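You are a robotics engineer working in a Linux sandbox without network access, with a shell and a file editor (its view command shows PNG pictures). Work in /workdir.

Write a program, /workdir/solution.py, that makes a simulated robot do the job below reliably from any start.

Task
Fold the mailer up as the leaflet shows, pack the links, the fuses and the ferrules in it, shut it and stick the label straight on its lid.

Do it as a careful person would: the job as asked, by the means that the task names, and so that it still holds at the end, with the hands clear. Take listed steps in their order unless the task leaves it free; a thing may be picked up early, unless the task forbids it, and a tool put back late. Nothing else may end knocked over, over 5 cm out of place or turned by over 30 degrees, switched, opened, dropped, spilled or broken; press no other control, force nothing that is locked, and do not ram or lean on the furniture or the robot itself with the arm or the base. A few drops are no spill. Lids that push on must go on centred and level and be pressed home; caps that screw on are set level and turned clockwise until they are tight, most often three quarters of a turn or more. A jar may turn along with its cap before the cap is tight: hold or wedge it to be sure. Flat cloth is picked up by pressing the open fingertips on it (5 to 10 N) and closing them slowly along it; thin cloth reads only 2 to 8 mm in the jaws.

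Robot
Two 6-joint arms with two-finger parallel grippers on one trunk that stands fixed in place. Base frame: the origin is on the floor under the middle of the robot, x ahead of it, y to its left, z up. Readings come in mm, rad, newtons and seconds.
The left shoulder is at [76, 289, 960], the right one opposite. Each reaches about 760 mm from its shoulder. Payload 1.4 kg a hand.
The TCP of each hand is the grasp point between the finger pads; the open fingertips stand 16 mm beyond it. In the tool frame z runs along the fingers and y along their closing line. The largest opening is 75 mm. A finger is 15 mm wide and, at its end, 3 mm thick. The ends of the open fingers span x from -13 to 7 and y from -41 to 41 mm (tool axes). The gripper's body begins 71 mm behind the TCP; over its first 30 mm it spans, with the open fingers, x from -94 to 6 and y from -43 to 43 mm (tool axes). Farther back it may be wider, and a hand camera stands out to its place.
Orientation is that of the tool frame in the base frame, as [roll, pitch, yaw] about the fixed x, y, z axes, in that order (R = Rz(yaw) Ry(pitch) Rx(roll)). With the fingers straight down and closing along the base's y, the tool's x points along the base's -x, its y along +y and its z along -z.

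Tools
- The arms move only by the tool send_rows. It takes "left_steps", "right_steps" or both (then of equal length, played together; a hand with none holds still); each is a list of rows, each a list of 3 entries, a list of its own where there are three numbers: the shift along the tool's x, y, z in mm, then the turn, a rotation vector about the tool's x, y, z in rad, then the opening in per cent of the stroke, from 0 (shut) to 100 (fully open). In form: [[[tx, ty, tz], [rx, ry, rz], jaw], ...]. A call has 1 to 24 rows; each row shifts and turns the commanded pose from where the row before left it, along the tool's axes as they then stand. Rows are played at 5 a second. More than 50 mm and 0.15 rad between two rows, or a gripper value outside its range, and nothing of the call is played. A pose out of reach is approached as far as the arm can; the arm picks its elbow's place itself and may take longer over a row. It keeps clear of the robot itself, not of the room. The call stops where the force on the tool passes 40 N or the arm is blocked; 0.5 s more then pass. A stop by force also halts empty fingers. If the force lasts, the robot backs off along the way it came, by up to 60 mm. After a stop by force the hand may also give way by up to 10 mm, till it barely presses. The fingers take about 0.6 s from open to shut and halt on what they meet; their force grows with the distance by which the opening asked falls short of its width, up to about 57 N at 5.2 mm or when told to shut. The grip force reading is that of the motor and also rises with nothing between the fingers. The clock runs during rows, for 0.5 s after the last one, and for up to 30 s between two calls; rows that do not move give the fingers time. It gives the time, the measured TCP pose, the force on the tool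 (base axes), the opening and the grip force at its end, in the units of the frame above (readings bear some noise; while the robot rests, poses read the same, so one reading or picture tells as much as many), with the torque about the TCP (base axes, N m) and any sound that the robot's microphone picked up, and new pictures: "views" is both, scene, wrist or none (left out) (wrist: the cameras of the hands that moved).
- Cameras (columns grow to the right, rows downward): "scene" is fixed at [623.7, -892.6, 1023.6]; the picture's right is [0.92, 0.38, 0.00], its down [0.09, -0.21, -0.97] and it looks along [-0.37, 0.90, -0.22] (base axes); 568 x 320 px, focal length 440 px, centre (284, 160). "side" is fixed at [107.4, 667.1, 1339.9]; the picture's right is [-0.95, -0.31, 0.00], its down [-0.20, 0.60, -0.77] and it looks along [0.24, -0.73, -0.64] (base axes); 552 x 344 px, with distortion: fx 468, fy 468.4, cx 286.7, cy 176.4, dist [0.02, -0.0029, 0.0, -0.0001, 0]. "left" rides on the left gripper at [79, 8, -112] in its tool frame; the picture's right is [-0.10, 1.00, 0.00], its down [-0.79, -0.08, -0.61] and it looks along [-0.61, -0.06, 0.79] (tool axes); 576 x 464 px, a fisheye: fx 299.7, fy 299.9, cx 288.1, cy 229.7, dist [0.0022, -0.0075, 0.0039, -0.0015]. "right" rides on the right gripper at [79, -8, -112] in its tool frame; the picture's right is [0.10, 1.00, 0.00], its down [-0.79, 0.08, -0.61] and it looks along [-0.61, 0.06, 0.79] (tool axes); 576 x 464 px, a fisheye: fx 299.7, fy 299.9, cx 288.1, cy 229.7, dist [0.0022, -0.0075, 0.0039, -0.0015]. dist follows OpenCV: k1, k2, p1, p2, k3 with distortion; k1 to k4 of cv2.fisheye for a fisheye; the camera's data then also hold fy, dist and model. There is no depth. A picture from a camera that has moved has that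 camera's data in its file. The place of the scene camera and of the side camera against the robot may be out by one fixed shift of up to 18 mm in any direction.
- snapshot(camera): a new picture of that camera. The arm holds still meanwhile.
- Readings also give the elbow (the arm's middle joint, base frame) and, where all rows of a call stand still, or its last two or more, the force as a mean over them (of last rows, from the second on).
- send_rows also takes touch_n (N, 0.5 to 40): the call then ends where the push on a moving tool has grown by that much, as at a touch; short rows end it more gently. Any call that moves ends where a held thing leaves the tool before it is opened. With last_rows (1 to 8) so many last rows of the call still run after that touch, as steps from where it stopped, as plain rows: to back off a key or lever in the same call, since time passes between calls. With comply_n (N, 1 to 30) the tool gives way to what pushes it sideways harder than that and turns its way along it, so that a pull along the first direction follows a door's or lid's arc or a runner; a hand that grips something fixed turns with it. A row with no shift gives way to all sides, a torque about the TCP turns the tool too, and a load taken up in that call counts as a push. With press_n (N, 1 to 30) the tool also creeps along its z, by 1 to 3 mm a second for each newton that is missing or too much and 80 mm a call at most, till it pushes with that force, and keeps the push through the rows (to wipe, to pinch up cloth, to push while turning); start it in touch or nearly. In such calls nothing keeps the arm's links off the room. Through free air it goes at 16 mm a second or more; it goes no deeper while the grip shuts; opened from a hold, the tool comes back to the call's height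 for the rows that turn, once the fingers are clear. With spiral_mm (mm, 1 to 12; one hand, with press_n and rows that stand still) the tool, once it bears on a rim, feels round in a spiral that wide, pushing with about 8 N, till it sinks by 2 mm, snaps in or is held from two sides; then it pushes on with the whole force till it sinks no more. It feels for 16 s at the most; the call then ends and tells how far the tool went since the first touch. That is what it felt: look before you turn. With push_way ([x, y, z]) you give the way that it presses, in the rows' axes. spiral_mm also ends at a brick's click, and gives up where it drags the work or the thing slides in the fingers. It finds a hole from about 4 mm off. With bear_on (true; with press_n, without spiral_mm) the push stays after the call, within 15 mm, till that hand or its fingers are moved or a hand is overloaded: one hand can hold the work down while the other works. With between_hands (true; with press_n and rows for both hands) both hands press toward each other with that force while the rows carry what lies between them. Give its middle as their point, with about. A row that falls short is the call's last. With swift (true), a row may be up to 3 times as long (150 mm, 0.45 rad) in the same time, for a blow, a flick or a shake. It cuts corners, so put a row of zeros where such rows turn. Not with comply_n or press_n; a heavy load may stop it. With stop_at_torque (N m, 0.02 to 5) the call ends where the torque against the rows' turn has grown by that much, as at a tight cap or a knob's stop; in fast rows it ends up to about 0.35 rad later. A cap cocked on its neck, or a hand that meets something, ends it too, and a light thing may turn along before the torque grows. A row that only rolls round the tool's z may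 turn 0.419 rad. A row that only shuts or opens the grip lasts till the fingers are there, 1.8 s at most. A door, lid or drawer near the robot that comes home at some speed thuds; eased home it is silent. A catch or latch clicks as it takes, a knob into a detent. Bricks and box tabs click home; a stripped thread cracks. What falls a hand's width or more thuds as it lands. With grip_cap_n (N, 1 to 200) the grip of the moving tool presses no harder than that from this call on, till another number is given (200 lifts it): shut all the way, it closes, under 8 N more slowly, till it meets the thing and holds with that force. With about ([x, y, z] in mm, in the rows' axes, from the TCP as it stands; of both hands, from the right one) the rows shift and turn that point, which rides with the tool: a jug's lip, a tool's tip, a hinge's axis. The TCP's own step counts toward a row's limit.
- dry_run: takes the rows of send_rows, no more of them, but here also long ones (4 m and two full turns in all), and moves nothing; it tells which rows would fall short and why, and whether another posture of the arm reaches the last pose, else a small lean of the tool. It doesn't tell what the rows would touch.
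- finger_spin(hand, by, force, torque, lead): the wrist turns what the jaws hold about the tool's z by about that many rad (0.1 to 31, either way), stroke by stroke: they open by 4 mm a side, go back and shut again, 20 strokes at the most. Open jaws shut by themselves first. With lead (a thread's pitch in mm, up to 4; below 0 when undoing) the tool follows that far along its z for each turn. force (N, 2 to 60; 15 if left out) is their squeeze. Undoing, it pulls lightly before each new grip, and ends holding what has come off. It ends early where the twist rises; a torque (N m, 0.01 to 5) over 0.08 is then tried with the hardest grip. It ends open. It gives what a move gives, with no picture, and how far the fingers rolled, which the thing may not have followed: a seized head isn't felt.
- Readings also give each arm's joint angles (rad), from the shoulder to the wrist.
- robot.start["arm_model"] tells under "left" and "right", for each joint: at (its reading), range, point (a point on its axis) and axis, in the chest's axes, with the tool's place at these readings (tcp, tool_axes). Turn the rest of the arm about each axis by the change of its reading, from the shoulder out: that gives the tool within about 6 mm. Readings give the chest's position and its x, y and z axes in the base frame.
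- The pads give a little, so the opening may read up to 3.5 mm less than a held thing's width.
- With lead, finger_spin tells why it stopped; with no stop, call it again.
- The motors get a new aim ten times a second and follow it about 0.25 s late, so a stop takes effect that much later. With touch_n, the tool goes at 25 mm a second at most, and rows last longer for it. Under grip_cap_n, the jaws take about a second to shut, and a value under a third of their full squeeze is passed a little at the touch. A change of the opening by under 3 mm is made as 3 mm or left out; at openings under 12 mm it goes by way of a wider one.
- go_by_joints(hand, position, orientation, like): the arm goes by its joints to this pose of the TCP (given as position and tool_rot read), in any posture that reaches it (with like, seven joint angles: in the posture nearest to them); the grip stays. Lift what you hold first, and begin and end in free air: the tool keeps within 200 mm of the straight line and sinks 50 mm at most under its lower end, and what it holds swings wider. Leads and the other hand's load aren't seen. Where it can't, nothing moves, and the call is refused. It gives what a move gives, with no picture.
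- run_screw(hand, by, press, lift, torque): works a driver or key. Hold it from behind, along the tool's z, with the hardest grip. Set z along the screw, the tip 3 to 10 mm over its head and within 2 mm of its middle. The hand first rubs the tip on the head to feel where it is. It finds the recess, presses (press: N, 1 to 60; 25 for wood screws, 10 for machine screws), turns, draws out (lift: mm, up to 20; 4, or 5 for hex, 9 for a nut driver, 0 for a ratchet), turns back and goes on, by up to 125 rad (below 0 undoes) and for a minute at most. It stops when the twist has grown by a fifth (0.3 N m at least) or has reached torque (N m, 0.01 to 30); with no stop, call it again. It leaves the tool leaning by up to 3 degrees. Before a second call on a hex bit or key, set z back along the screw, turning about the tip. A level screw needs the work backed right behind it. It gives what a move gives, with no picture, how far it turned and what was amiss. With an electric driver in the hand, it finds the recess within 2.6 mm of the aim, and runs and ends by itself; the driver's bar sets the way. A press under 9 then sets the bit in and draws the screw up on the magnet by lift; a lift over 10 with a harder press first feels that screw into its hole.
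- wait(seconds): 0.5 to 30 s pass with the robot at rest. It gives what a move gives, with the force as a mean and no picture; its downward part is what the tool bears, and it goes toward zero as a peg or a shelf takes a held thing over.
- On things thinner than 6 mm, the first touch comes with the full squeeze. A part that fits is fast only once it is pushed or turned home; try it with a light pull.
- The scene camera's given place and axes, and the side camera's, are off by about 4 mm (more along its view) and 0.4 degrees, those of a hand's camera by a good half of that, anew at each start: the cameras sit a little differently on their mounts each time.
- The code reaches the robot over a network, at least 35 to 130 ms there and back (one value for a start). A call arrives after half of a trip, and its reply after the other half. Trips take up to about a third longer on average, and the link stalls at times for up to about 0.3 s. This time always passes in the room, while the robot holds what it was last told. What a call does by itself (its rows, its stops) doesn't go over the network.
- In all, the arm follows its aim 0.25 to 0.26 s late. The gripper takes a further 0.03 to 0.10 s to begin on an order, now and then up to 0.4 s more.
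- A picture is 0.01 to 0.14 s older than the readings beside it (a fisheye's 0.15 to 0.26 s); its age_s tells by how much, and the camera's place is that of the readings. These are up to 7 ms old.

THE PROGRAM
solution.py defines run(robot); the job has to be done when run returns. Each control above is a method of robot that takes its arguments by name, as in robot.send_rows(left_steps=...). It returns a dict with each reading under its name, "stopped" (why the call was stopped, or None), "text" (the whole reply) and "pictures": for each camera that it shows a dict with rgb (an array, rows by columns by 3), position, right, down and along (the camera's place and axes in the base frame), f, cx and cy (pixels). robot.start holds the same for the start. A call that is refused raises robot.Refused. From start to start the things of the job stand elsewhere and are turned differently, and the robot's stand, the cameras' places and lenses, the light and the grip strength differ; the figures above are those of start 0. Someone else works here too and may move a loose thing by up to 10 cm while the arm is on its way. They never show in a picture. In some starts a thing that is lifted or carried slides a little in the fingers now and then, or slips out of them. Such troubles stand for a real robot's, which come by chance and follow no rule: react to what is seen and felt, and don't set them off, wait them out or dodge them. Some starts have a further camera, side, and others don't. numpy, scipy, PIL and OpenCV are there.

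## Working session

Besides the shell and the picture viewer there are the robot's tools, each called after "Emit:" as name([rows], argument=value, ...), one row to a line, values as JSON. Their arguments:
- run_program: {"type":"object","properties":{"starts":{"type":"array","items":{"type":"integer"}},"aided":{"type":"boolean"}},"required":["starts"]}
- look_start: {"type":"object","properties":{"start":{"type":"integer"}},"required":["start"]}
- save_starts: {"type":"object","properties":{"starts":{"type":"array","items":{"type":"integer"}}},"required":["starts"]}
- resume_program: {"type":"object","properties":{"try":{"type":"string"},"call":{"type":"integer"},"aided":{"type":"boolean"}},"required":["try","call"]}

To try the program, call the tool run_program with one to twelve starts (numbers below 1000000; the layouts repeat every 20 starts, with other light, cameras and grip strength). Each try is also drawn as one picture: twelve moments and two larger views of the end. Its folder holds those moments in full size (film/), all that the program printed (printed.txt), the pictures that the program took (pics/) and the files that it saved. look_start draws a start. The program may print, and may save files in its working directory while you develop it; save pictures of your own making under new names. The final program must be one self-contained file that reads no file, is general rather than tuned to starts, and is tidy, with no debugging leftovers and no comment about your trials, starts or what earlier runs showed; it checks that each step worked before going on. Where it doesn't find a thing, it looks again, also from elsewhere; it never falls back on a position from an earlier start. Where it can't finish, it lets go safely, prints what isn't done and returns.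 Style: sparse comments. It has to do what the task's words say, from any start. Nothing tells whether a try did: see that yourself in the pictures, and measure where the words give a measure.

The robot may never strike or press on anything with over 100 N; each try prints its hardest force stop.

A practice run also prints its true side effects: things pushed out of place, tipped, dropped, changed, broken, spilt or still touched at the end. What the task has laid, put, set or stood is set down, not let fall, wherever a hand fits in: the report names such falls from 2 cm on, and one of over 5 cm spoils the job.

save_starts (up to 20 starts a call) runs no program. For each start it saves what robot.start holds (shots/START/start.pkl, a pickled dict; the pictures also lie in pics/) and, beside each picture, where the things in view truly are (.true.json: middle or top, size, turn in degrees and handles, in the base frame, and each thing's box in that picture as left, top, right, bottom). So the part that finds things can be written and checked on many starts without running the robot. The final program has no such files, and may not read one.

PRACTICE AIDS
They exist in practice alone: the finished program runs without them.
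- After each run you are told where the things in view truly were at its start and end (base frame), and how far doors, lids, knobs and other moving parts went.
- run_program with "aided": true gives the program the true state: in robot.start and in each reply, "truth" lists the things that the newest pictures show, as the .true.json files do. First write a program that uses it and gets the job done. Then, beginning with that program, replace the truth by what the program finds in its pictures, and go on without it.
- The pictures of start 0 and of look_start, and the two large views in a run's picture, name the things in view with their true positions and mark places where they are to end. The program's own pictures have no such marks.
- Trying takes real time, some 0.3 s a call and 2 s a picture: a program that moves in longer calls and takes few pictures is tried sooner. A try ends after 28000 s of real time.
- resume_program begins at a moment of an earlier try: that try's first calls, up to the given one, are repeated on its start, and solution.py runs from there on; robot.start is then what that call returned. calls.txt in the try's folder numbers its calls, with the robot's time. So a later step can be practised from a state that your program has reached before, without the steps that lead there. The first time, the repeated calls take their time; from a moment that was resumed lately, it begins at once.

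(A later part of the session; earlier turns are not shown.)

Emit:
run_program(starts=[120,121,122,123,124,125,126,127,128,129])

```text
start 120: the program ran to its end; ended at 852 s after 415 calls; force stops 0; side effects: none; picture: runs/146_start120/film.png
truly, at the start (base frame, mm): mailer middle [279.0, 31.0, 721.0], turned -111.0 degrees; links middle [483.0, -191.0, 737.0], turned 5.0 degrees; mailer inside top [283.0, 29.0, 723.0], turned -111.0 degrees; fuses middle [489.0, -269.0, 737.0], turned 5.0 degrees; ferrules middle [495.0, -346.0, 737.0], turned 5.0 degrees; label middle [397.0, 340.0, 795.0], turned -91.0 degrees; mailer left back ear middle [395.0, 97.0, 721.0], turned to 0.0 degrees (shut 90.0, open 0.0); mailer left outer wall middle [321.0, 142.0, 721.0], turned to -0.0 degrees (shut 90.0, open 0.0); mailer back wall middle [361.0, 0.0, 721.0], turned to -0.0 degrees (shut 90.0, open 0.0); mailer left wall top middle [335.0, 178.0, 721.0], turned to -0.0 degrees (shut 90.0, open 0.0); mailer left front ear middle [235.0, 157.0, 721.0], turned to -0.0 degrees (shut 90.0, open 0.0); mailer front wall middle [198.0, 61.0, 721.0], turned to 0.0 degrees (shut 90.0, open 0.0); mailer left lid wing middle [474.0, 62.0, 721.0], turned to 0.0 degrees (shut 90.0, open 0.0); mailer left inner wall middle [348.0, 214.0, 721.0], turned to -0.0 degrees (shut 90.0, open 0.0); mailer lid middle [441.0, -30.0, 721.0], turned to -0.0 degrees (shut 90.0, open 0.0); mailer right back ear middle [323.0, -96.0, 721.0], turned to 0.0 degrees (shut 90.0, open 0.0)
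truly, at the end (base frame, mm): mailer middle [390.0, -5.0, 721.0], turned -90.0 degrees; links middle [395.0, -4.0, 731.0], turned 1.0 degrees; mailer inside top [394.0, -5.0, 723.0], turned -90.0 degrees; fuses middle [400.0, -6.0, 747.0], turned 1.0 degrees; ferrules middle [389.0, -6.0, 763.0], turned 1.0 degrees; label middle [391.0, -24.0, 792.0], turned -91.0 degrees; mailer left wall top middle [391.0, 76.0, 792.0], turned to 94.3 degrees (shut 90.0, open 0.0); mailer right wall top middle [389.0, -85.0, 792.0], turned to 94.4 degrees (shut 90.0, open 0.0); mailer left outer wall middle [391.0, 79.0, 757.0], turned to 89.6 degrees (shut 90.0, open 0.0); mailer right outer wall middle [389.0, -88.0, 757.0], turned to 89.6 degrees (shut 90.0, open 0.0); mailer left front ear middle [361.0, 76.0, 756.0], turned to 89.5 degrees (shut 90.0, open 0.0); mailer left inner wall middle [390.0, 72.0, 757.0], turned to 85.1 degrees (shut 90.0, open 0.0); mailer left lid wing middle [393.0, 65.0, 764.0], turned to 94.6 degrees (shut 90.0, open 0.0); mailer right lid wing middle [391.0, -77.0, 764.0], turned to 89.2 degrees (shut 90.0, open 0.0); mailer right inner wall middle [389.0, -81.0, 757.0], turned to 85.1 degrees (shut 90.0, open 0.0); mailer left back ear middle [419.0, 75.0, 755.0], turned to 89.5 degrees (shut 90.0, open 0.0)
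truly, parts that move: mailer left back ear turns from 90 (shut) to 0 (open) degrees: 0 at the start, -45.4 to 158.1 on the way, 89.5 at the end; mailer left outer wall turns from 90 (shut) to 0 (open) degrees: -0 at the start, -0 to 90.4 on the way, 89.6 at the end; mailer back wall turns from 90 (shut) to 0 (open) degrees: -0 at the start, -1 to 153 on the way, 91.1 at the end; mailer left wall top turns from 90 (shut) to 0 (open) degrees: -0 at the start, -0.8 to 94.5 on the way, 94.3 at the end; mailer left front ear turns from 90 (shut) to 0 (open) degrees: -0 at the start, -41.7 to 170.1 on the way, 89.5 at the end; mailer front wall turns from 90 (shut) to 0 (open) degrees: 0 at the start, 0 to 152.4 on the way, 89.3 at the end; mailer left lid wing turns from 90 (shut) to 0 (open) degrees: 0 at the start, 0 to 159.4 on the way, 94.6 at the end; mailer left inner wall turns from 90 (shut) to 0 (open) degrees: -0 at the start, -0 to 124.8 on the way, 85.1 at the end
The mailer is folded, packed, shut and labelled.

start 121: the program ran to its end; ended at 798 s after 374 calls; force stops 0; side effects: none; picture: runs/146_start121/film.png
truly, at the start (base frame, mm): mailer middle [307.0, -41.0, 721.0], turned -77.0 degrees; links middle [493.0, -207.0, 737.0], turned -4.0 degrees; mailer inside top [311.0, -40.0, 723.0], turned -77.0 degrees; fuses middle [488.0, -284.0, 737.0], turned -4.0 degrees; ferrules middle [482.0, -362.0, 737.0], turned -4.0 degrees; label middle [393.0, 342.0, 795.0], turned -90.0 degrees; mailer right inner wall middle [352.0, -232.0, 721.0], turned to -0.0 degrees (shut 90.0, open 0.0); mailer right wall top middle [343.0, -195.0, 721.0], turned to -0.0 degrees (shut 90.0, open 0.0); mailer left outer wall middle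 [279.0, 74.0, 721.0], turned to -0.0 degrees (shut 90.0, open 0.0); spares board middle [480.0, -284.0, 724.0], turned -94.0 degrees; mailer left wall top middle [270.0, 112.0, 721.0], turned to -0.0 degrees (shut 90.0, open 0.0); mailer left front ear middle [200.0, 39.0, 721.0], turned to -0.0 degrees (shut 90.0, open 0.0); mailer right outer wall middle [334.0, -157.0, 721.0], turned to -0.0 degrees (shut 90.0, open 0.0); mailer left inner wall middle [261.0, 149.0, 721.0], turned to -0.0 degrees (shut 90.0, open 0.0); mailer left back ear middle [366.0, 78.0, 721.0], turned to 0.0 degrees (shut 90.0, open 0.0); mailer right front ear middle [247.0, -161.0, 721.0], turned to -0.0 degrees (shut 90.0, open 0.0)
truly, at the end (base frame, mm): mailer middle [374.0, 0.0, 721.0], turned -91.0 degrees; links middle [376.0, 0.0, 731.0], turned -1.0 degrees; mailer inside top [378.0, 0.0, 723.0], turned -91.0 degrees; fuses middle [378.0, -1.0, 747.0], turned -1.0 degrees; label middle [373.0, -21.0, 792.0], turned -91.0 degrees; mailer left wall top middle [375.0, 80.0, 793.0], turned to 88.2 degrees (shut 90.0, open 0.0); mailer right wall top middle [373.0, -80.0, 792.0], turned to 93.7 degrees (shut 90.0, open 0.0); mailer left outer wall middle [376.0, 84.0, 757.0], turned to 89.6 degrees (shut 90.0, open 0.0); mailer right outer wall middle [373.0, -83.0, 757.0], turned to 89.6 degrees (shut 90.0, open 0.0); mailer left front ear middle [346.0, 81.0, 756.0], turned to 89.5 degrees (shut 90.0, open 0.0); mailer left inner wall middle [375.0, 77.0, 758.0], turned to 91.2 degrees (shut 90.0, open 0.0); mailer right front ear middle [344.0, -79.0, 756.0], turned to 89.5 degrees (shut 90.0, open 0.0); mailer left lid wing middle [378.0, 70.0, 764.0], turned to 94.3 degrees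 (shut 90.0, open 0.0); mailer right lid wing middle [376.0, -72.0, 764.0], turned to 89.2 degrees (shut 90.0, open 0.0); mailer right inner wall middle [373.0, -76.0, 757.0], turned to 85.8 degrees (shut 90.0, open 0.0); mailer left back ear middle [404.0, 80.0, 755.0], turned to 89.5 degrees (shut 90.0, open 0.0)
truly, parts that move: mailer right inner wall turns from 90 (shut) to 0 (open) degrees: -0 at the start, -0 to 125.2 on the way, 85.8 at the end; mailer right wall top turns from 90 (shut) to 0 (open) degrees: -0 at the start, -1.1 to 94 on the way, 93.7 at the end; mailer left outer wall turns from 90 (shut) to 0 (open) degrees: -0 at the start, -0 to 90.5 on the way, 89.6 at the end; mailer left wall top turns from 90 (shut) to 0 (open) degrees: -0 at the start, -0.8 to 88.4 on the way, 88.2 at the end; mailer left front ear turns from 90 (shut) to 0 (open) degrees: -0 at the start, -39.7 to 166.9 on the way, 89.5 at the end; mailer right outer wall turns from 90 (shut) to 0 (open) degrees: -0 at the start, -0.4 to 90.4 on the way, 89.6 at the end; mailer left inner wall turns from 90 (shut) to 0 (open) degrees: -0 at the start, -0 to 125.4 on the way, 91.2 at the end; mailer left back ear turns from 90 (shut) to 0 (open) degrees: 0 at the start, -44.9 to 171.1 on the way, 89.5 at the end
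The mailer is folded, packed, shut and labelled.

start 122: the program ran to its end; ended at 886 s after 435 calls; force stops 0; side effects: none; picture: runs/146_start122/film.png
truly, at the start (base frame, mm): mailer middle [270.0, -45.0, 721.0], turned -112.0 degrees; links middle [463.0, -273.0, 737.0], turned 3.0 degrees; mailer inside top [273.0, -46.0, 723.0], turned -112.0 degrees; fuses middle [467.0, -351.0, 737.0], turned 3.0 degrees; ferrules middle [470.0, -429.0, 737.0], turned 3.0 degrees; label middle [396.0, 298.0, 795.0], turned -91.0 degrees; mailer left outer wall middle [314.0, 66.0, 721.0], turned to -0.0 degrees (shut 90.0, open 0.0); mailer left front ear middle [228.0, 82.0, 721.0], turned to -0.0 degrees (shut 90.0, open 0.0); mailer front wall middle [189.0, -13.0, 721.0], turned to 0.0 degrees (shut 90.0, open 0.0); mailer left wall top middle [328.0, 102.0, 721.0], turned to -0.0 degrees (shut 90.0, open 0.0); mailer left back ear middle [387.0, 19.0, 721.0], turned to 0.0 degrees (shut 90.0, open 0.0); mailer left inner wall middle [342.0, 137.0, 721.0], turned to -0.0 degrees (shut 90.0, open 0.0); mailer back wall middle [351.0, -77.0, 721.0], turned to -0.0 degrees (shut 90.0, open 0.0); mailer right front ear middle [152.0, -109.0, 721.0], turned to -0.0 degrees (shut 90.0, open 0.0); mailer right outer wall middle [226.0, -156.0, 721.0], turned to -0.0 degrees (shut 90.0, open 0.0); mailer left lid wing middle [466.0, -18.0, 721.0], turned to 0.0 degrees (shut 90.0, open 0.0)
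truly, at the end (base frame, mm): mailer middle [394.0, -6.0, 721.0], turned -92.0 degrees; links middle [399.0, -6.0, 731.0], turned -2.0 degrees; mailer inside top [398.0, -6.0, 723.0], turned -92.0 degrees; fuses middle [397.0, -6.0, 747.0], turned -2.0 degrees; ferrules middle [397.0, -6.0, 763.0], turned -3.0 degrees; label middle [390.0, -25.0, 792.0], turned -93.0 degrees; mailer right wall top middle [391.0, -86.0, 792.0], turned to 91.6 degrees (shut 90.0, open 0.0); mailer left wall top middle [397.0, 74.0, 792.0], turned to 94.6 degrees (shut 90.0, open 0.0); mailer right outer wall middle [391.0, -90.0, 757.0], turned to 89.6 degrees (shut 90.0, open 0.0); mailer left outer wall middle [398.0, 77.0, 757.0], turned to 89.6 degrees (shut 90.0, open 0.0); label feeder middle [442.0, 297.0, 757.0], turned -91.0 degrees; mailer right front ear middle [362.0, -85.0, 756.0], turned to 89.5 degrees (shut 90.0, open 0.0); mailer right lid wing middle [393.0, -77.0, 764.0], turned to 93.9 degrees (shut 90.0, open 0.0); mailer right inner wall middle [391.0, -83.0, 758.0], turned to 87.8 degrees (shut 90.0, open 0.0); mailer left front ear middle [368.0, 75.0, 756.0], turned to 89.5 degrees (shut 90.0, open 0.0); mailer left lid wing middle [399.0, 66.0, 764.0], turned to 89.2 degrees (shut 90.0, open 0.0)
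truly, parts that move: mailer left outer wall turns from 90 (shut) to 0 (open) degrees: -0 at the start, -0 to 90.4 on the way, 89.6 at the end; mailer left front ear turns from 90 (shut) to 0 (open) degrees: -0 at the start, -40.3 to 167.2 on the way, 89.5 at the end; mailer front wall turns from 90 (shut) to 0 (open) degrees: 0 at the start, 0 to 152 on the way, 89.3 at the end; mailer left wall top turns from 90 (shut) to 0 (open) degrees: -0 at the start, -0.7 to 94.7 on the way, 94.6 at the end; mailer left back ear turns from 90 (shut) to 0 (open) degrees: 0 at the start, -54.1 to 163.7 on the way, 89.5 at the end; mailer left inner wall turns from 90 (shut) to 0 (open) degrees: -0 at the start, -0 to 125.3 on the way, 84.9 at the end; mailer back wall turns from 90 (shut) to 0 (open) degrees: -0 at the start, -0 to 155.8 on the way, 91.1 at the end; mailer right front ear turns from 90 (shut) to 0 (open) degrees: -0 at the start, -40.3 to 168.2 on the way, 89.5 at the end
Trying again: the back wall stands at 84 degrees
Trying again: stopped in row 11 (right hand): the held thing left the tool; the commanded pose is now the measured one
The mailer is folded, packed, shut and labelled.

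start 123: the program ran to its end; ended at 825 s after 390 calls; force stops 0; side effects: none; picture: runs/146_start123/film.png
truly, at the start (base frame, mm): mailer middle [246.0, 37.0, 721.0], turned -104.0 degrees; links middle [511.0, -176.0, 737.0], turned -8.0 degrees; mailer inside top [250.0, 36.0, 723.0], turned -104.0 degrees; fuses middle [501.0, -253.0, 737.0], turned -8.0 degrees; ferrules middle [490.0, -331.0, 737.0], turned -8.0 degrees; label middle [377.0, 401.0, 795.0], turned -88.0 degrees; mailer back wall middle [330.0, 15.0, 721.0], turned to -0.0 degrees (shut 90.0, open 0.0); mailer left outer wall middle [275.0, 152.0, 721.0], turned to -0.0 degrees (shut 90.0, open 0.0); mailer left back ear middle [354.0, 115.0, 721.0], turned to 0.0 degrees (shut 90.0, open 0.0); mailer front wall middle [162.0, 58.0, 721.0], turned to 0.0 degrees (shut 90.0, open 0.0); mailer left front ear middle [188.0, 157.0, 721.0], turned to -0.0 degrees (shut 90.0, open 0.0); mailer left wall top middle [285.0, 190.0, 721.0], turned to -0.0 degrees (shut 90.0, open 0.0); mailer right outer wall middle [216.0, -79.0, 721.0], turned to -0.0 degrees (shut 90.0, open 0.0); mailer right back ear middle [303.0, -84.0, 721.0], turned to 0.0 degrees (shut 90.0, open 0.0); mailer left inner wall middle [294.0, 226.0, 721.0], turned to -0.0 degrees (shut 90.0, open 0.0); mailer lid middle [413.0, -6.0, 721.0], turned to -0.0 degrees (shut 90.0, open 0.0)
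truly, at the end (base frame, mm): mailer middle [395.0, -16.0, 721.0], turned -88.0 degrees; links middle [402.0, -18.0, 731.0], turned 3.0 degrees; mailer inside top [399.0, -16.0, 723.0], turned -88.0 degrees; fuses middle [406.0, -14.0, 747.0], turned 2.0 degrees; ferrules middle [402.0, -15.0, 763.0], turned 4.0 degrees; label middle [394.0, -37.0, 792.0], turned -87.0 degrees; mailer right wall top middle [398.0, -96.0, 792.0], turned to 93.8 degrees (shut 90.0, open 0.0); mailer left wall top middle [391.0, 64.0, 793.0], turned to 83.4 degrees (shut 90.0, open 0.0); mailer right outer wall middle [398.0, -99.0, 757.0], turned to 89.6 degrees (shut 90.0, open 0.0); mailer left outer wall middle [391.0, 68.0, 757.0], turned to 89.6 degrees (shut 90.0, open 0.0); mailer right front ear middle [369.0, -97.0, 756.0], turned to 89.5 degrees (shut 90.0, open 0.0); mailer right lid wing middle [400.0, -87.0, 764.0], turned to 91.0 degrees (shut 90.0, open 0.0); mailer left front ear middle [362.0, 63.0, 756.0], turned to 89.5 degrees (shut 90.0, open 0.0); mailer right inner wall middle [398.0, -92.0, 757.0], turned to 85.6 degrees (shut 90.0, open 0.0); mailer left inner wall middle [392.0, 61.0, 759.0], turned to 96.0 degrees (shut 90.0, open 0.0); mailer left lid wing middle [394.0, 55.0, 764.0], turned to 93.3 degrees (shut 90.0, open 0.0)
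truly, parts that move: mailer back wall turns from 90 (shut) to 0 (open) degrees: -0 at the start, -0.2 to 151.4 on the way, 91.1 at the end; mailer left outer wall turns from 90 (shut) to 0 (open) degrees: -0 at the start, -0 to 90.4 on the way, 89.6 at the end; mailer left back ear turns from 90 (shut) to 0 (open) degrees: 0 at the start, -39.9 to 161 on the way, 89.5 at the end; mailer front wall turns from 90 (shut) to 0 (open) degrees: 0 at the start, 0 to 150.1 on the way, 89.3 at the end; mailer left front ear turns from 90 (shut) to 0 (open) degrees: -0 at the start, -33.2 to 167.8 on the way, 89.5 at the end; mailer left wall top turns from 90 (shut) to 0 (open) degrees: -0 at the start, -0.7 to 83.7 on the way, 83.4 at the end; mailer right outer wall turns from 90 (shut) to 0 (open) degrees: -0 at the start, -1.2 to 90.4 on the way, 89.6 at the end; mailer right back ear turns from 90 (shut) to 0 (open) degrees: 0 at the start, -39.5 to 162 on the way, 89.5 at the end
The mailer is folded, packed, shut and labelled.

start 124: the program ran to its end; ended at 863 s after 407 calls; force stops 0; side effects: none; picture: runs/146_start124/film.png
truly, at the start (base frame, mm): mailer middle [412.0, 105.0, 721.0], turned -65.0 degrees; links middle [583.0, -169.0, 737.0], turned -5.0 degrees; mailer inside top [416.0, 107.0, 723.0], turned -65.0 degrees; fuses middle [576.0, -247.0, 737.0], turned -5.0 degrees; ferrules middle [569.0, -324.0, 737.0], turned -5.0 degrees; label middle [474.0, 366.0, 795.0], turned -89.0 degrees; mailer left outer wall middle [362.0, 213.0, 721.0], turned to -0.0 degrees (shut 90.0, open 0.0); mailer left front ear middle [291.0, 163.0, 721.0], turned to -0.0 degrees (shut 90.0, open 0.0); mailer left wall top middle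 [346.0, 249.0, 721.0], turned to -0.0 degrees (shut 90.0, open 0.0); mailer front wall middle [333.0, 69.0, 721.0], turned to 0.0 degrees (shut 90.0, open 0.0); mailer left back ear middle [447.0, 234.0, 721.0], turned to 0.0 degrees (shut 90.0, open 0.0); mailer left inner wall middle [330.0, 283.0, 721.0], turned to -0.0 degrees (shut 90.0, open 0.0); mailer back wall middle [491.0, 142.0, 721.0], turned to -0.0 degrees (shut 90.0, open 0.0); mailer left lid wing middle [527.0, 266.0, 721.0], turned to 0.0 degrees (shut 90.0, open 0.0); mailer right front ear middle [377.0, -24.0, 721.0], turned to -0.0 degrees (shut 90.0, open 0.0); mailer right outer wall middle [462.0, -3.0, 721.0], turned to -0.0 degrees (shut 90.0, open 0.0)
truly, at the end (base frame, mm): mailer middle [404.0, -6.0, 721.0], turned -89.0 degrees; mailer inside top [408.0, -5.0, 723.0], turned -89.0 degrees; fuses middle [410.0, -6.0, 747.0], turned 1.0 degrees; ferrules middle [412.0, -4.0, 763.0], turned 2.0 degrees; label middle [403.0, -23.0, 792.0], turned -88.0 degrees; mailer right wall top middle [406.0, -86.0, 792.0], turned to 91.7 degrees (shut 90.0, open 0.0); mailer left wall top middle [402.0, 75.0, 792.0], turned to 94.2 degrees (shut 90.0, open 0.0); mailer right outer wall middle [406.0, -89.0, 757.0], turned to 89.6 degrees (shut 90.0, open 0.0); mailer right lid wing middle [408.0, -76.0, 764.0], turned to 92.6 degrees (shut 90.0, open 0.0); mailer right inner wall middle [405.0, -82.0, 758.0], turned to 87.7 degrees (shut 90.0, open 0.0); mailer left outer wall middle [402.0, 78.0, 757.0], turned to 89.6 degrees (shut 90.0, open 0.0); mailer left front ear middle [373.0, 74.0, 756.0], turned to 89.5 degrees (shut 90.0, open 0.0); mailer left lid wing middle [405.0, 65.0, 764.0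], turned to 92.2 degrees (shut 90.0, open 0.0); mailer right back ear middle [434.0, -85.0, 755.0], turned to 89.5 degrees (shut 90.0, open 0.0); mailer left inner wall middle [402.0, 71.0, 757.0], turned to 85.2 degrees (shut 90.0, open 0.0); mailer left back ear middle [430.0, 75.0, 755.0], turned to 89.5 degrees (shut 90.0, open 0.0)
truly, parts that move: mailer left outer wall turns from 90 (shut) to 0 (open) degrees: -0 at the start, -0 to 90.4 on the way, 89.6 at the end; mailer left front ear turns from 90 (shut) to 0 (open) degrees: -0 at the start, -39.2 to 172 on the way, 89.5 at the end; mailer left wall top turns from 90 (shut) to 0 (open) degrees: -0 at the start, -0.7 to 94.4 on the way, 94.2 at the end; mailer front wall turns from 90 (shut) to 0 (open) degrees: 0 at the start, 0 to 151.7 on the way, 89.3 at the end; mailer left back ear turns from 90 (shut) to 0 (open) degrees: 0 at the start, -52.9 to 161.2 on the way, 89.5 at the end; mailer left inner wall turns from 90 (shut) to 0 (open) degrees: -0 at the start, -0 to 124.9 on the way, 85.2 at the end; mailer back wall turns from 90 (shut) to 0 (open) degrees: -0 at the start, -0.4 to 155.4 on the way, 91.1 at the end; mailer left lid wing turns from 90 (shut) to 0 (open) degrees: 0 at the start, -0.2 to 155.9 on the way, 92.2 at the end
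Trying again: stopped in row 11 (right hand): the held thing left the tool; the commanded pose is now the measured one
The mailer is folded, packed, shut and labelled.

start 125: the program ran to its end; ended at 805 s after 375 calls; force stops 0; side effects: none; picture: runs/146_start125/film.png
truly, at the start (base frame, mm): mailer middle [351.0, 0.0, 721.0], turned -80.0 degrees; links middle [543.0, -144.0, 737.0], turned -4.0 degrees; mailer inside top [355.0, 1.0, 723.0], turned -80.0 degrees; fuses middle [537.0, -222.0, 737.0], turned -4.0 degrees; ferrules middle [531.0, -300.0, 737.0], turned -4.0 degrees; label middle [442.0, 405.0, 795.0], turned -91.0 degrees; mailer left wall top middle [323.0, 156.0, 721.0], turned to -0.0 degrees (shut 90.0, open 0.0); mailer left outer wall middle [330.0, 117.0, 721.0], turned to -0.0 degrees (shut 90.0, open 0.0); mailer left back ear middle [417.0, 117.0, 721.0], turned to 0.0 degrees (shut 90.0, open 0.0); mailer left inner wall middle [317.0, 193.0, 721.0], turned to -0.0 degrees (shut 90.0, open 0.0); mailer left lid wing middle [503.0, 127.0, 721.0], turned to 0.0 degrees (shut 90.0, open 0.0); mailer left front ear middle [249.0, 86.0, 721.0], turned to -0.0 degrees (shut 90.0, open 0.0); mailer back wall middle [437.0, 16.0, 721.0], turned to -0.0 degrees (shut 90.0, open 0.0); mailer lid middle [521.0, 31.0, 721.0], turned to -0.0 degrees (shut 90.0, open 0.0); mailer front wall middle [266.0, -15.0, 721.0], turned to 0.0 degrees (shut 90.0, open 0.0); mailer right back ear middle [454.0, -85.0, 721.0], turned to 0.0 degrees (shut 90.0, open 0.0)
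truly, at the end (base frame, mm): mailer middle [392.0, -14.0, 721.0], turned -91.0 degrees; links middle [399.0, -15.0, 731.0], turned -1.0 degrees; mailer inside top [396.0, -14.0, 723.0], turned -91.0 degrees; fuses middle [398.0, -15.0, 747.0], turned 0.0 degrees; ferrules middle [399.0, -13.0, 763.0], turned 0.0 degrees; label middle [395.0, -35.0, 792.0], turned -91.0 degrees; mailer left wall top middle [394.0, 66.0, 792.0], turned to 91.9 degrees (shut 90.0, open 0.0); mailer right wall top middle [391.0, -94.0, 792.0], turned to 93.8 degrees (shut 90.0, open 0.0); mailer left outer wall middle [394.0, 69.0, 757.0], turned to 89.6 degrees (shut 90.0, open 0.0); mailer left front ear middle [365.0, 67.0, 756.0], turned to 89.5 degrees (shut 90.0, open 0.0); mailer right outer wall middle [391.0, -98.0, 757.0], turned to 89.6 degrees (shut 90.0, open 0.0); mailer left lid wing middle [396.0, 57.0, 764.0], turned to 92.7 degrees (shut 90.0, open 0.0); mailer left inner wall middle [394.0, 62.0, 758.0], turned to 87.5 degrees (shut 90.0, open 0.0); mailer right front ear middle [362.0, -94.0, 756.0], turned to 89.5 degrees (shut 90.0, open 0.0); mailer right lid wing middle [393.0, -86.0, 764.0], turned to 89.2 degrees (shut 90.0, open 0.0); mailer right inner wall middle [391.0, -90.0, 757.0], turned to 85.6 degrees (shut 90.0, open 0.0)
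truly, parts that move: mailer left wall top turns from 90 (shut) to 0 (open) degrees: -0 at the start, -0.9 to 92.1 on the way, 91.9 at the end; mailer left outer wall turns from 90 (shut) to 0 (open) degrees: -0 at the start, -0 to 90.4 on the way, 89.6 at the end; mailer left back ear turns from 90 (shut) to 0 (open) degrees: 0 at the start, -54.2 to 159.2 on the way, 89.5 at the end; mailer left inner wall turns from 90 (shut) to 0 (open) degrees: -0 at the start, -0 to 124.7 on the way, 87.5 at the end; mailer left lid wing turns from 90 (shut) to 0 (open) degrees: 0 at the start, 0 to 156.3 on the way, 92.7 at the end; mailer left front ear turns from 90 (shut) to 0 (open) degrees: -0 at the start, -38.4 to 169.3 on the way, 89.5 at the end; mailer back wall turns from 90 (shut) to 0 (open) degrees: -0 at the start, -0.2 to 155.7 on the way, 91.1 at the end; mailer lid turns from 90 (shut) to 0 (open) degrees: -0 at the start, -4.4 to 91.5 on the way, 91.5 at the end
The mailer is folded, packed, shut and labelled.

start 126: the program ran to its end; ended at 796 s after 386 calls; force stops 0; side effects: none; picture: runs/146_start126/film.png
truly, at the start (base frame, mm): mailer middle [301.0, 89.0, 721.0], turned -88.0 degrees; links middle [503.0, -129.0, 737.0], turned -10.0 degrees; mailer inside top [305.0, 89.0, 723.0], turned -88.0 degrees; fuses middle [489.0, -205.0, 737.0], turned -10.0 degrees; ferrules middle [475.0, -282.0, 737.0], turned -10.0 degrees; label middle [403.0, 416.0, 795.0], turned -91.0 degrees; mailer left outer wall middle [297.0, 208.0, 721.0], turned to -0.0 degrees (shut 90.0, open 0.0); mailer left back ear middle [383.0, 194.0, 721.0], turned to 0.0 degrees (shut 90.0, open 0.0); mailer left front ear middle [212.0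, 189.0, 721.0], turned to -0.0 degrees (shut 90.0, open 0.0); mailer front wall middle [214.0, 87.0, 721.0], turned to 0.0 degrees (shut 90.0, open 0.0); mailer back wall middle [388.0, 92.0, 721.0], turned to -0.0 degrees (shut 90.0, open 0.0); mailer left wall top middle [296.0, 247.0, 721.0], turned to -0.0 degrees (shut 90.0, open 0.0); mailer left inner wall middle [295.0, 285.0, 721.0], turned to -0.0 degrees (shut 90.0, open 0.0); mailer right outer wall middle [304.0, -30.0, 721.0], turned to -0.0 degrees (shut 90.0, open 0.0); mailer right back ear middle [389.0, -11.0, 721.0], turned to 0.0 degrees (shut 90.0, open 0.0); mailer right front ear middle [218.0, -16.0, 721.0], turned to -0.0 degrees (shut 90.0, open 0.0)
truly, at the end (base frame, mm): mailer middle [377.0, -8.0, 721.0], turned -90.0 degrees; links middle [381.0, -8.0, 731.0], turned 1.0 degrees; mailer inside top [381.0, -8.0, 723.0], turned -90.0 degrees; fuses middle [380.0, -8.0, 747.0], turned 0.0 degrees; ferrules middle [381.0, -6.0, 763.0], turned 1.0 degrees; label middle [375.0, -29.0, 792.0], turned -90.0 degrees; mailer right wall top middle [377.0, -88.0, 792.0], turned to 94.3 degrees (shut 90.0, open 0.0); mailer left wall top middle [376.0, 72.0, 793.0], turned to 88.0 degrees (shut 90.0, open 0.0); mailer right outer wall middle [377.0, -91.0, 757.0], turned to 89.6 degrees (shut 90.0, open 0.0); mailer left outer wall middle [376.0, 76.0, 757.0], turned to 89.6 degrees (shut 90.0, open 0.0); mailer right front ear middle [348.0, -88.0, 756.0], turned to 89.5 degrees (shut 90.0, open 0.0); mailer right lid wing middle [380.0, -80.0, 764.0], turned to 90.1 degrees (shut 90.0, open 0.0); mailer left front ear middle [347.0, 72.0, 756.0], turned to 89.5 degrees (shut 90.0, open 0.0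); mailer left lid wing middle [379.0, 64.0, 764.0], turned to 90.0 degrees (shut 90.0, open 0.0); mailer right inner wall middle [377.0, -84.0, 757.0], turned to 85.1 degrees (shut 90.0, open 0.0); mailer left inner wall middle [376.0, 69.0, 758.0], turned to 91.4 degrees (shut 90.0, open 0.0)
truly, parts that move: mailer left outer wall turns from 90 (shut) to 0 (open) degrees: -0 at the start, -0 to 90.4 on the way, 89.6 at the end; mailer left back ear turns from 90 (shut) to 0 (open) degrees: 0 at the start, -50.9 to 168.5 on the way, 89.5 at the end; mailer left front ear turns from 90 (shut) to 0 (open) degrees: -0 at the start, -47.5 to 169.1 on the way, 89.5 at the end; mailer front wall turns from 90 (shut) to 0 (open) degrees: 0 at the start, 0 to 154 on the way, 89.3 at the end; mailer back wall turns from 90 (shut) to 0 (open) degrees: -0 at the start, -2.4 to 154.5 on the way, 91.1 at the end; mailer left wall top turns from 90 (shut) to 0 (open) degrees: -0 at the start, -0.7 to 88.3 on the way, 88 at the end; mailer left inner wall turns from 90 (shut) to 0 (open) degrees: -0 at the start, -0 to 124.8 on the way, 91.4 at the end; mailer right outer wall turns from 90 (shut) to 0 (open) degrees: -0 at the start, -2.1 to 90.4 on the way, 89.6 at the end
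The mailer is folded, packed, shut and labelled.

start 127: the program ran to its end; ended at 775 s after 365 calls; force stops 0; side effects: none; picture: runs/146_start127/film.png
truly, at the start (base frame, mm): mailer middle [414.0, -27.0, 721.0], turned -95.0 degrees; links middle [561.0, -272.0, 737.0], turned 0.0 degrees; mailer inside top [418.0, -27.0, 723.0], turned -95.0 degrees; fuses middle [561.0, -350.0, 737.0], turned 0.0 degrees; ferrules middle [561.0, -428.0, 737.0], turned 0.0 degrees; label middle [486.0, 326.0, 795.0], turned -89.0 degrees; mailer left front ear middle [338.0, 83.0, 721.0], turned to -0.0 degrees (shut 90.0, open 0.0); mailer front wall middle [328.0, -19.0, 721.0], turned to 0.0 degrees (shut 90.0, open 0.0); mailer left outer wall middle [425.0, 92.0, 721.0], turned to -0.0 degrees (shut 90.0, open 0.0); mailer left wall top middle [429.0, 130.0, 721.0], turned to -0.0 degrees (shut 90.0, open 0.0); mailer left inner wall middle [432.0, 168.0, 721.0], turned to -0.0 degrees (shut 90.0, open 0.0); mailer left back ear middle [509.0, 67.0, 721.0], turned to 0.0 degrees (shut 90.0, open 0.0); mailer right front ear middle [319.0, -121.0, 721.0], turned to -0.0 degrees (shut 90.0, open 0.0); mailer back wall middle [501.0, -35.0, 721.0], turned to -0.0 degrees (shut 90.0, open 0.0); mailer right outer wall middle [403.0, -145.0, 721.0], turned to -0.0 degrees (shut 90.0, open 0.0); mailer left lid wing middle [594.0, 55.0, 721.0], turned to 0.0 degrees (shut 90.0, open 0.0)
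truly, at the end (base frame, mm): mailer middle [401.0, 0.0, 721.0], turned -91.0 degrees; links middle [406.0, 0.0, 731.0], turned 1.0 degrees; mailer inside top [405.0, 0.0, 723.0], turned -91.0 degrees; fuses middle [406.0, 1.0, 747.0], turned 2.0 degrees; ferrules middle [403.0, 1.0, 763.0], turned 2.0 degrees; label middle [401.0, -22.0, 792.0], turned -91.0 degrees; mailer right wall top middle [400.0, -80.0, 792.0], turned to 93.9 degrees (shut 90.0, open 0.0); mailer left wall top middle [402.0, 80.0, 792.0], turned to 92.5 degrees (shut 90.0, open 0.0); mailer right outer wall middle [400.0, -83.0, 757.0], turned to 89.6 degrees (shut 90.0, open 0.0); mailer left outer wall middle [403.0, 84.0, 757.0], turned to 89.6 degrees (shut 90.0, open 0.0); mailer right inner wall middle [400.0, -76.0, 757.0], turned to 85.5 degrees (shut 90.0, open 0.0); mailer right lid wing middle [403.0, -69.0, 764.0], turned to 96.3 degrees (shut 90.0, open 0.0); mailer left front ear middle [373.0, 81.0, 756.0], turned to 89.5 degrees (shut 90.0, open 0.0); mailer left lid wing middle [405.0, 73.0, 764.0], turned to 89.2 degrees (shut 90.0, open 0.0); mailer left inner wall middle [402.0, 77.0, 758.0], turned to 86.9 degrees (shut 90.0, open 0.0); mailer right back ear middle [428.0, -80.0, 755.0], turned to 89.5 degrees (shut 90.0, open 0.0)
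truly, parts that move: mailer left front ear turns from 90 (shut) to 0 (open) degrees: -0 at the start, -37.8 to 167 on the way, 89.5 at the end; mailer front wall turns from 90 (shut) to 0 (open) degrees: 0 at the start, 0 to 151.3 on the way, 89.3 at the end; mailer left outer wall turns from 90 (shut) to 0 (open) degrees: -0 at the start, -0 to 90.4 on the way, 89.6 at the end; mailer left wall top turns from 90 (shut) to 0 (open) degrees: -0 at the start, -0.8 to 92.8 on the way, 92.5 at the end; mailer left inner wall turns from 90 (shut) to 0 (open) degrees: -0 at the start, -0 to 124.5 on the way, 86.9 at the end; mailer left back ear turns from 90 (shut) to 0 (open) degrees: 0 at the start, -51.9 to 161.2 on the way, 89.5 at the end; mailer right front ear turns from 90 (shut) to 0 (open) degrees: -0 at the start, -37.8 to 172 on the way, 89.5 at the end; mailer back wall turns from 90 (shut) to 0 (open) degrees: -0 at the start, -0.2 to 155.2 on the way, 91.1 at the end
The mailer is folded, packed, shut and labelled.

start 128: the program ran to its end; ended at 811 s after 370 calls; force stops 0; side effects: none; picture: runs/146_start128/film.png
truly, at the start (base frame, mm): mailer middle [301.0, 21.0, 721.0], turned -89.0 degrees; links middle [514.0, -378.0, 737.0], turned -96.0 degrees; mailer inside top [305.0, 21.0, 723.0], turned -89.0 degrees; fuses middle [436.0, -370.0, 737.0], turned -96.0 degrees; ferrules middle [358.0, -362.0, 737.0], turned -96.0 degrees; label middle [445.0, 427.0, 795.0], turned -92.0 degrees; mailer back wall middle [388.0, 22.0, 721.0], turned to -0.0 degrees (shut 90.0, open 0.0); mailer left outer wall middle [299.0, 140.0, 721.0], turned to -0.0 degrees (shut 90.0, open 0.0); mailer left back ear middle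 [385.0, 125.0, 721.0], turned to 0.0 degrees (shut 90.0, open 0.0); mailer right inner wall middle [304.0, -175.0, 721.0], turned to -0.0 degrees (shut 90.0, open 0.0); mailer left wall top middle [298.0, 179.0, 721.0], turned to -0.0 degrees (shut 90.0, open 0.0); mailer front wall middle [214.0, 19.0, 721.0], turned to -0.0 degrees (shut 90.0, open 0.0); mailer left front ear middle [214.0, 122.0, 721.0], turned to -0.0 degrees (shut 90.0, open 0.0); spares board middle [437.0, -362.0, 724.0], turned 174.0 degrees; mailer right wall top middle [304.0, -137.0, 721.0], turned to -0.0 degrees (shut 90.0, open 0.0); mailer left inner wall middle [298.0, 217.0, 721.0], turned to -0.0 degrees (shut 90.0, open 0.0)
truly, at the end (base frame, mm): mailer middle [385.0, -22.0, 721.0], turned -90.0 degrees; links middle [396.0, -24.0, 731.0], turned -179.0 degrees; mailer inside top [389.0, -22.0, 723.0], turned -90.0 degrees; fuses middle [392.0, -22.0, 747.0], turned -179.0 degrees; ferrules middle [392.0, -22.0, 763.0], turned -179.0 degrees; label middle [382.0, -45.0, 792.0], turned -90.0 degrees; mailer left wall top middle [384.0, 59.0, 793.0], turned to 88.9 degrees (shut 90.0, open 0.0); mailer right wall top middle [385.0, -102.0, 792.0], turned to 94.3 degrees (shut 90.0, open 0.0); mailer left outer wall middle [384.0, 62.0, 757.0], turned to 89.6 degrees (shut 90.0, open 0.0); mailer left front ear middle [355.0, 58.0, 756.0], turned to 89.5 degrees (shut 90.0, open 0.0); mailer right outer wall middle [385.0, -105.0, 757.0], turned to 89.6 degrees (shut 90.0, open 0.0); mailer left lid wing middle [386.0, 49.0, 764.0], turned to 93.0 degrees (shut 90.0, open 0.0); mailer left inner wall middle [384.0, 55.0, 758.0], turned to 90.5 degrees (shut 90.0, open 0.0);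 mailer right front ear middle [356.0, -102.0, 756.0], turned to 89.5 degrees (shut 90.0, open 0.0); mailer right lid wing middle [387.0, -93.0, 764.0], turned to 91.9 degrees (shut 90.0, open 0.0); mailer right inner wall middle [385.0, -98.0, 757.0], turned to 85.1 degrees (shut 90.0, open 0.0)
truly, parts that move: mailer back wall turns from 90 (shut) to 0 (open) degrees: -0 at the start, -0.8 to 154.6 on the way, 91.1 at the end; mailer left outer wall turns from 90 (shut) to 0 (open) degrees: -0 at the start, -0 to 90.4 on the way, 89.6 at the end; mailer left back ear turns from 90 (shut) to 0 (open) degrees: 0 at the start, -51.2 to 165.8 on the way, 89.5 at the end; mailer right inner wall turns from 90 (shut) to 0 (open) degrees: -0 at the start, -0 to 128 on the way, 85.1 at the end; mailer left wall top turns from 90 (shut) to 0 (open) degrees: -0 at the start, -1 to 89.1 on the way, 88.9 at the end; mailer front wall turns from 90 (shut) to 0 (open) degrees: -0 at the start, -0 to 150.5 on the way, 89.3 at the end; mailer left front ear turns from 90 (shut) to 0 (open) degrees: -0 at the start, -34.8 to 167.4 on the way, 89.5 at the end; mailer right wall top turns from 90 (shut) to 0 (open) degrees: -0 at the start, -0.6 to 94.9 on the way, 94.3 at the end
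The mailer is folded, packed, shut and labelled.

start 129: the program ran to its end; ended at 787 s after 375 calls; force stops 0; side effects: none; picture: runs/146_start129/film.png
truly, at the start (base frame, mm): mailer middle [366.0, -40.0, 721.0], turned -69.0 degrees; links middle [618.0, -279.0, 737.0], turned -8.0 degrees; mailer inside top [370.0, -39.0, 723.0], turned -69.0 degrees; fuses middle [607.0, -356.0, 737.0], turned -8.0 degrees; ferrules middle [595.0, -434.0, 737.0], turned -8.0 degrees; label middle [498.0, 264.0, 795.0], turned -92.0 degrees; mailer right front ear middle [324.0, -167.0, 721.0], turned to -0.0 degrees (shut 90.0, open 0.0); mailer right wall top middle [423.0, -188.0, 721.0], turned to -0.0 degrees (shut 90.0, open 0.0); mailer right outer wall middle [409.0, -151.0, 721.0], turned to -0.0 degrees (shut 90.0, open 0.0); mailer right inner wall middle [437.0, -223.0, 721.0], turned to -0.0 degrees (shut 90.0, open 0.0); mailer left front ear middle [249.0, 24.0, 721.0], turned to -0.0 degrees (shut 90.0, open 0.0); mailer left outer wall middle [323.0, 70.0, 721.0], turned to -0.0 degrees (shut 90.0, open 0.0); mailer left wall top middle [309.0, 107.0, 721.0], turned to 0.0 degrees (shut 90.0, open 0.0); mailer front wall middle [285.0, -72.0, 721.0], turned to 0.0 degrees (shut 90.0, open 0.0); mailer left inner wall middle [295.0, 142.0, 721.0], turned to 0.0 degrees (shut 90.0, open 0.0); mailer right back ear middle [483.0, -105.0, 721.0], turned to 0.0 degrees (shut 90.0, open 0.0)
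truly, at the end (base frame, mm): mailer middle [379.0, -47.0, 721.0], turned -91.0 degrees; links middle [383.0, -49.0, 731.0], turned 0.0 degrees; mailer inside top [383.0, -47.0, 723.0], turned -91.0 degrees; fuses middle [384.0, -48.0, 747.0], turned -1.0 degrees; ferrules middle [384.0, -49.0, 763.0], turned -1.0 degrees; label middle [385.0, -69.0, 792.0], turned -92.0 degrees; mailer left wall top middle [381.0, 33.0, 793.0], turned to 83.6 degrees (shut 90.0, open 0.0); mailer right wall top middle [377.0, -127.0, 792.0], turned to 93.8 degrees (shut 90.0, open 0.0); mailer left outer wall middle [381.0, 36.0, 757.0], turned to 89.6 degrees (shut 90.0, open 0.0); mailer left front ear middle [352.0, 34.0, 756.0], turned to 89.5 degrees (shut 90.0, open 0.0); mailer left inner wall middle [381.0, 29.0, 759.0], turned to 95.7 degrees (shut 90.0, open 0.0); mailer left lid wing middle [383.0, 24.0, 764.0], turned to 92.2 degrees (shut 90.0, open 0.0); mailer right outer wall middle [377.0, -131.0, 757.0], turned to 89.6 degrees (shut 90.0, open 0.0); mailer right front ear middle [348.0, -127.0, 756.0], turned to 89.5 degrees (shut 90.0, open 0.0); mailer left back ear middle [409.0, 32.0, 755.0], turned to 89.5 degrees (shut 90.0, open 0.0); mailer right lid wing middle [380.0, -119.0, 764.0], turned to 89.9 degrees (shut 90.0, open 0.0)
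truly, parts that move: mailer right front ear turns from 90 (shut) to 0 (open) degrees: -0 at the start, -38.2 to 169.8 on the way, 89.5 at the end; mailer right wall top turns from 90 (shut) to 0 (open) degrees: -0 at the start, -0.7 to 94.2 on the way, 93.8 at the end; mailer right outer wall turns from 90 (shut) to 0 (open) degrees: -0 at the start, -1.5 to 90.4 on the way, 89.6 at the end; mailer right inner wall turns from 90 (shut) to 0 (open) degrees: -0 at the start, -0 to 129.4 on the way, 85.6 at the end; mailer left front ear turns from 90 (shut) to 0 (open) degrees: -0 at the start, -38.2 to 167 on the way, 89.5 at the end; mailer left outer wall turns from 90 (shut) to 0 (open) degrees: -0 at the start, -0 to 90.4 on the way, 89.6 at the end; mailer left wall top turns from 90 (shut) to 0 (open) degrees: 0 at the start, -0.8 to 83.8 on the way, 83.6 at the end; mailer front wall turns from 90 (shut) to 0 (open) degrees: 0 at the start, 0 to 151.5 on the way, 89.3 at the end
The mailer is folded, packed, shut and labelled.
```

```bash
cd /workdir && cp -r src old/src_146; cat rec.py; cat mont.py; ls runs/146_start121 runs/146_start121/film; ls runs/146_start121/pics | wc -l
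```

```text
# rec.py run: picture numbers with the robot's time
import sys,glob,os
d=sys.argv[1]
S=[l.split() for l in open(d+'/calls.txt') if 'snapshot' in l]
P=sorted((int(os.path.basename(f).split('_')[0]),os.path.basename(f)[:-4]) for f in glob.glob(d+'/pics/*.png') if not os.path.basename(f).startswith('000'))
lo,hi=float(sys.argv[2]),float(sys.argv[3])
print(' '.join(f'{p[1][:-4].rstrip("_")}{p[1].split("_")[1][0]}@{s[0]}/{float(s[1]):.0f}' for p,s in zip(P,S) if lo<=float(s[1])<=hi))
import sys, cv2, numpy as np
# usage: mont.py out cols scale [crop x0,y0,x1,y1|-] [rot] files...
out, cols, sc, crop, rot = sys.argv[1], int(sys.argv[2]), float(sys.argv[3]), sys.argv[4], int(sys.argv[5])
ims=[]
for f in sys.argv[6:]:
    im=cv2.imread(f)
    if crop!='-':
        x0,y0,x1,y1=map(int,crop.split(',')); im=im[y0:y1,x0:x1]
    if rot: im=im[::-1,::-1]
    im=cv2.resize(im,None,fx=sc,fy=sc,interpolation=cv2.INTER_CUBIC if sc>1 else cv2.INTER_AREA)
    cv2.putText(im,f.split('/')[-1][:-4],(3,12),0,0.4,(0,255,255),1)
    ims.append(im)
h=max(i.shape[0] for i in ims); w=max(i.shape[1] for i in ims)
ims=[np.pad(i,((0,h-i.shape[0]),(0,w-i.shape[1]),(0,0))) for i in ims]
while len(ims)%cols: ims.append(np.zeros_like(ims[0]))
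cv2.imwrite(out,np.vstack([np.hstack(ims[i:i+cols]) for i in range(0,len(ims),cols)]))
runs/146_start121:
calls.txt
film
film.png
pics
printed.txt
solution.py

runs/146_start121/film:
00_0s.png
01_37s.png
02_71s.png
03_101s.png
04_138s.png
05_176s.png
06_242s.png
07_307s.png
08_384s.png
09_484s.png
10_644s.png
11_798s.png
252
```

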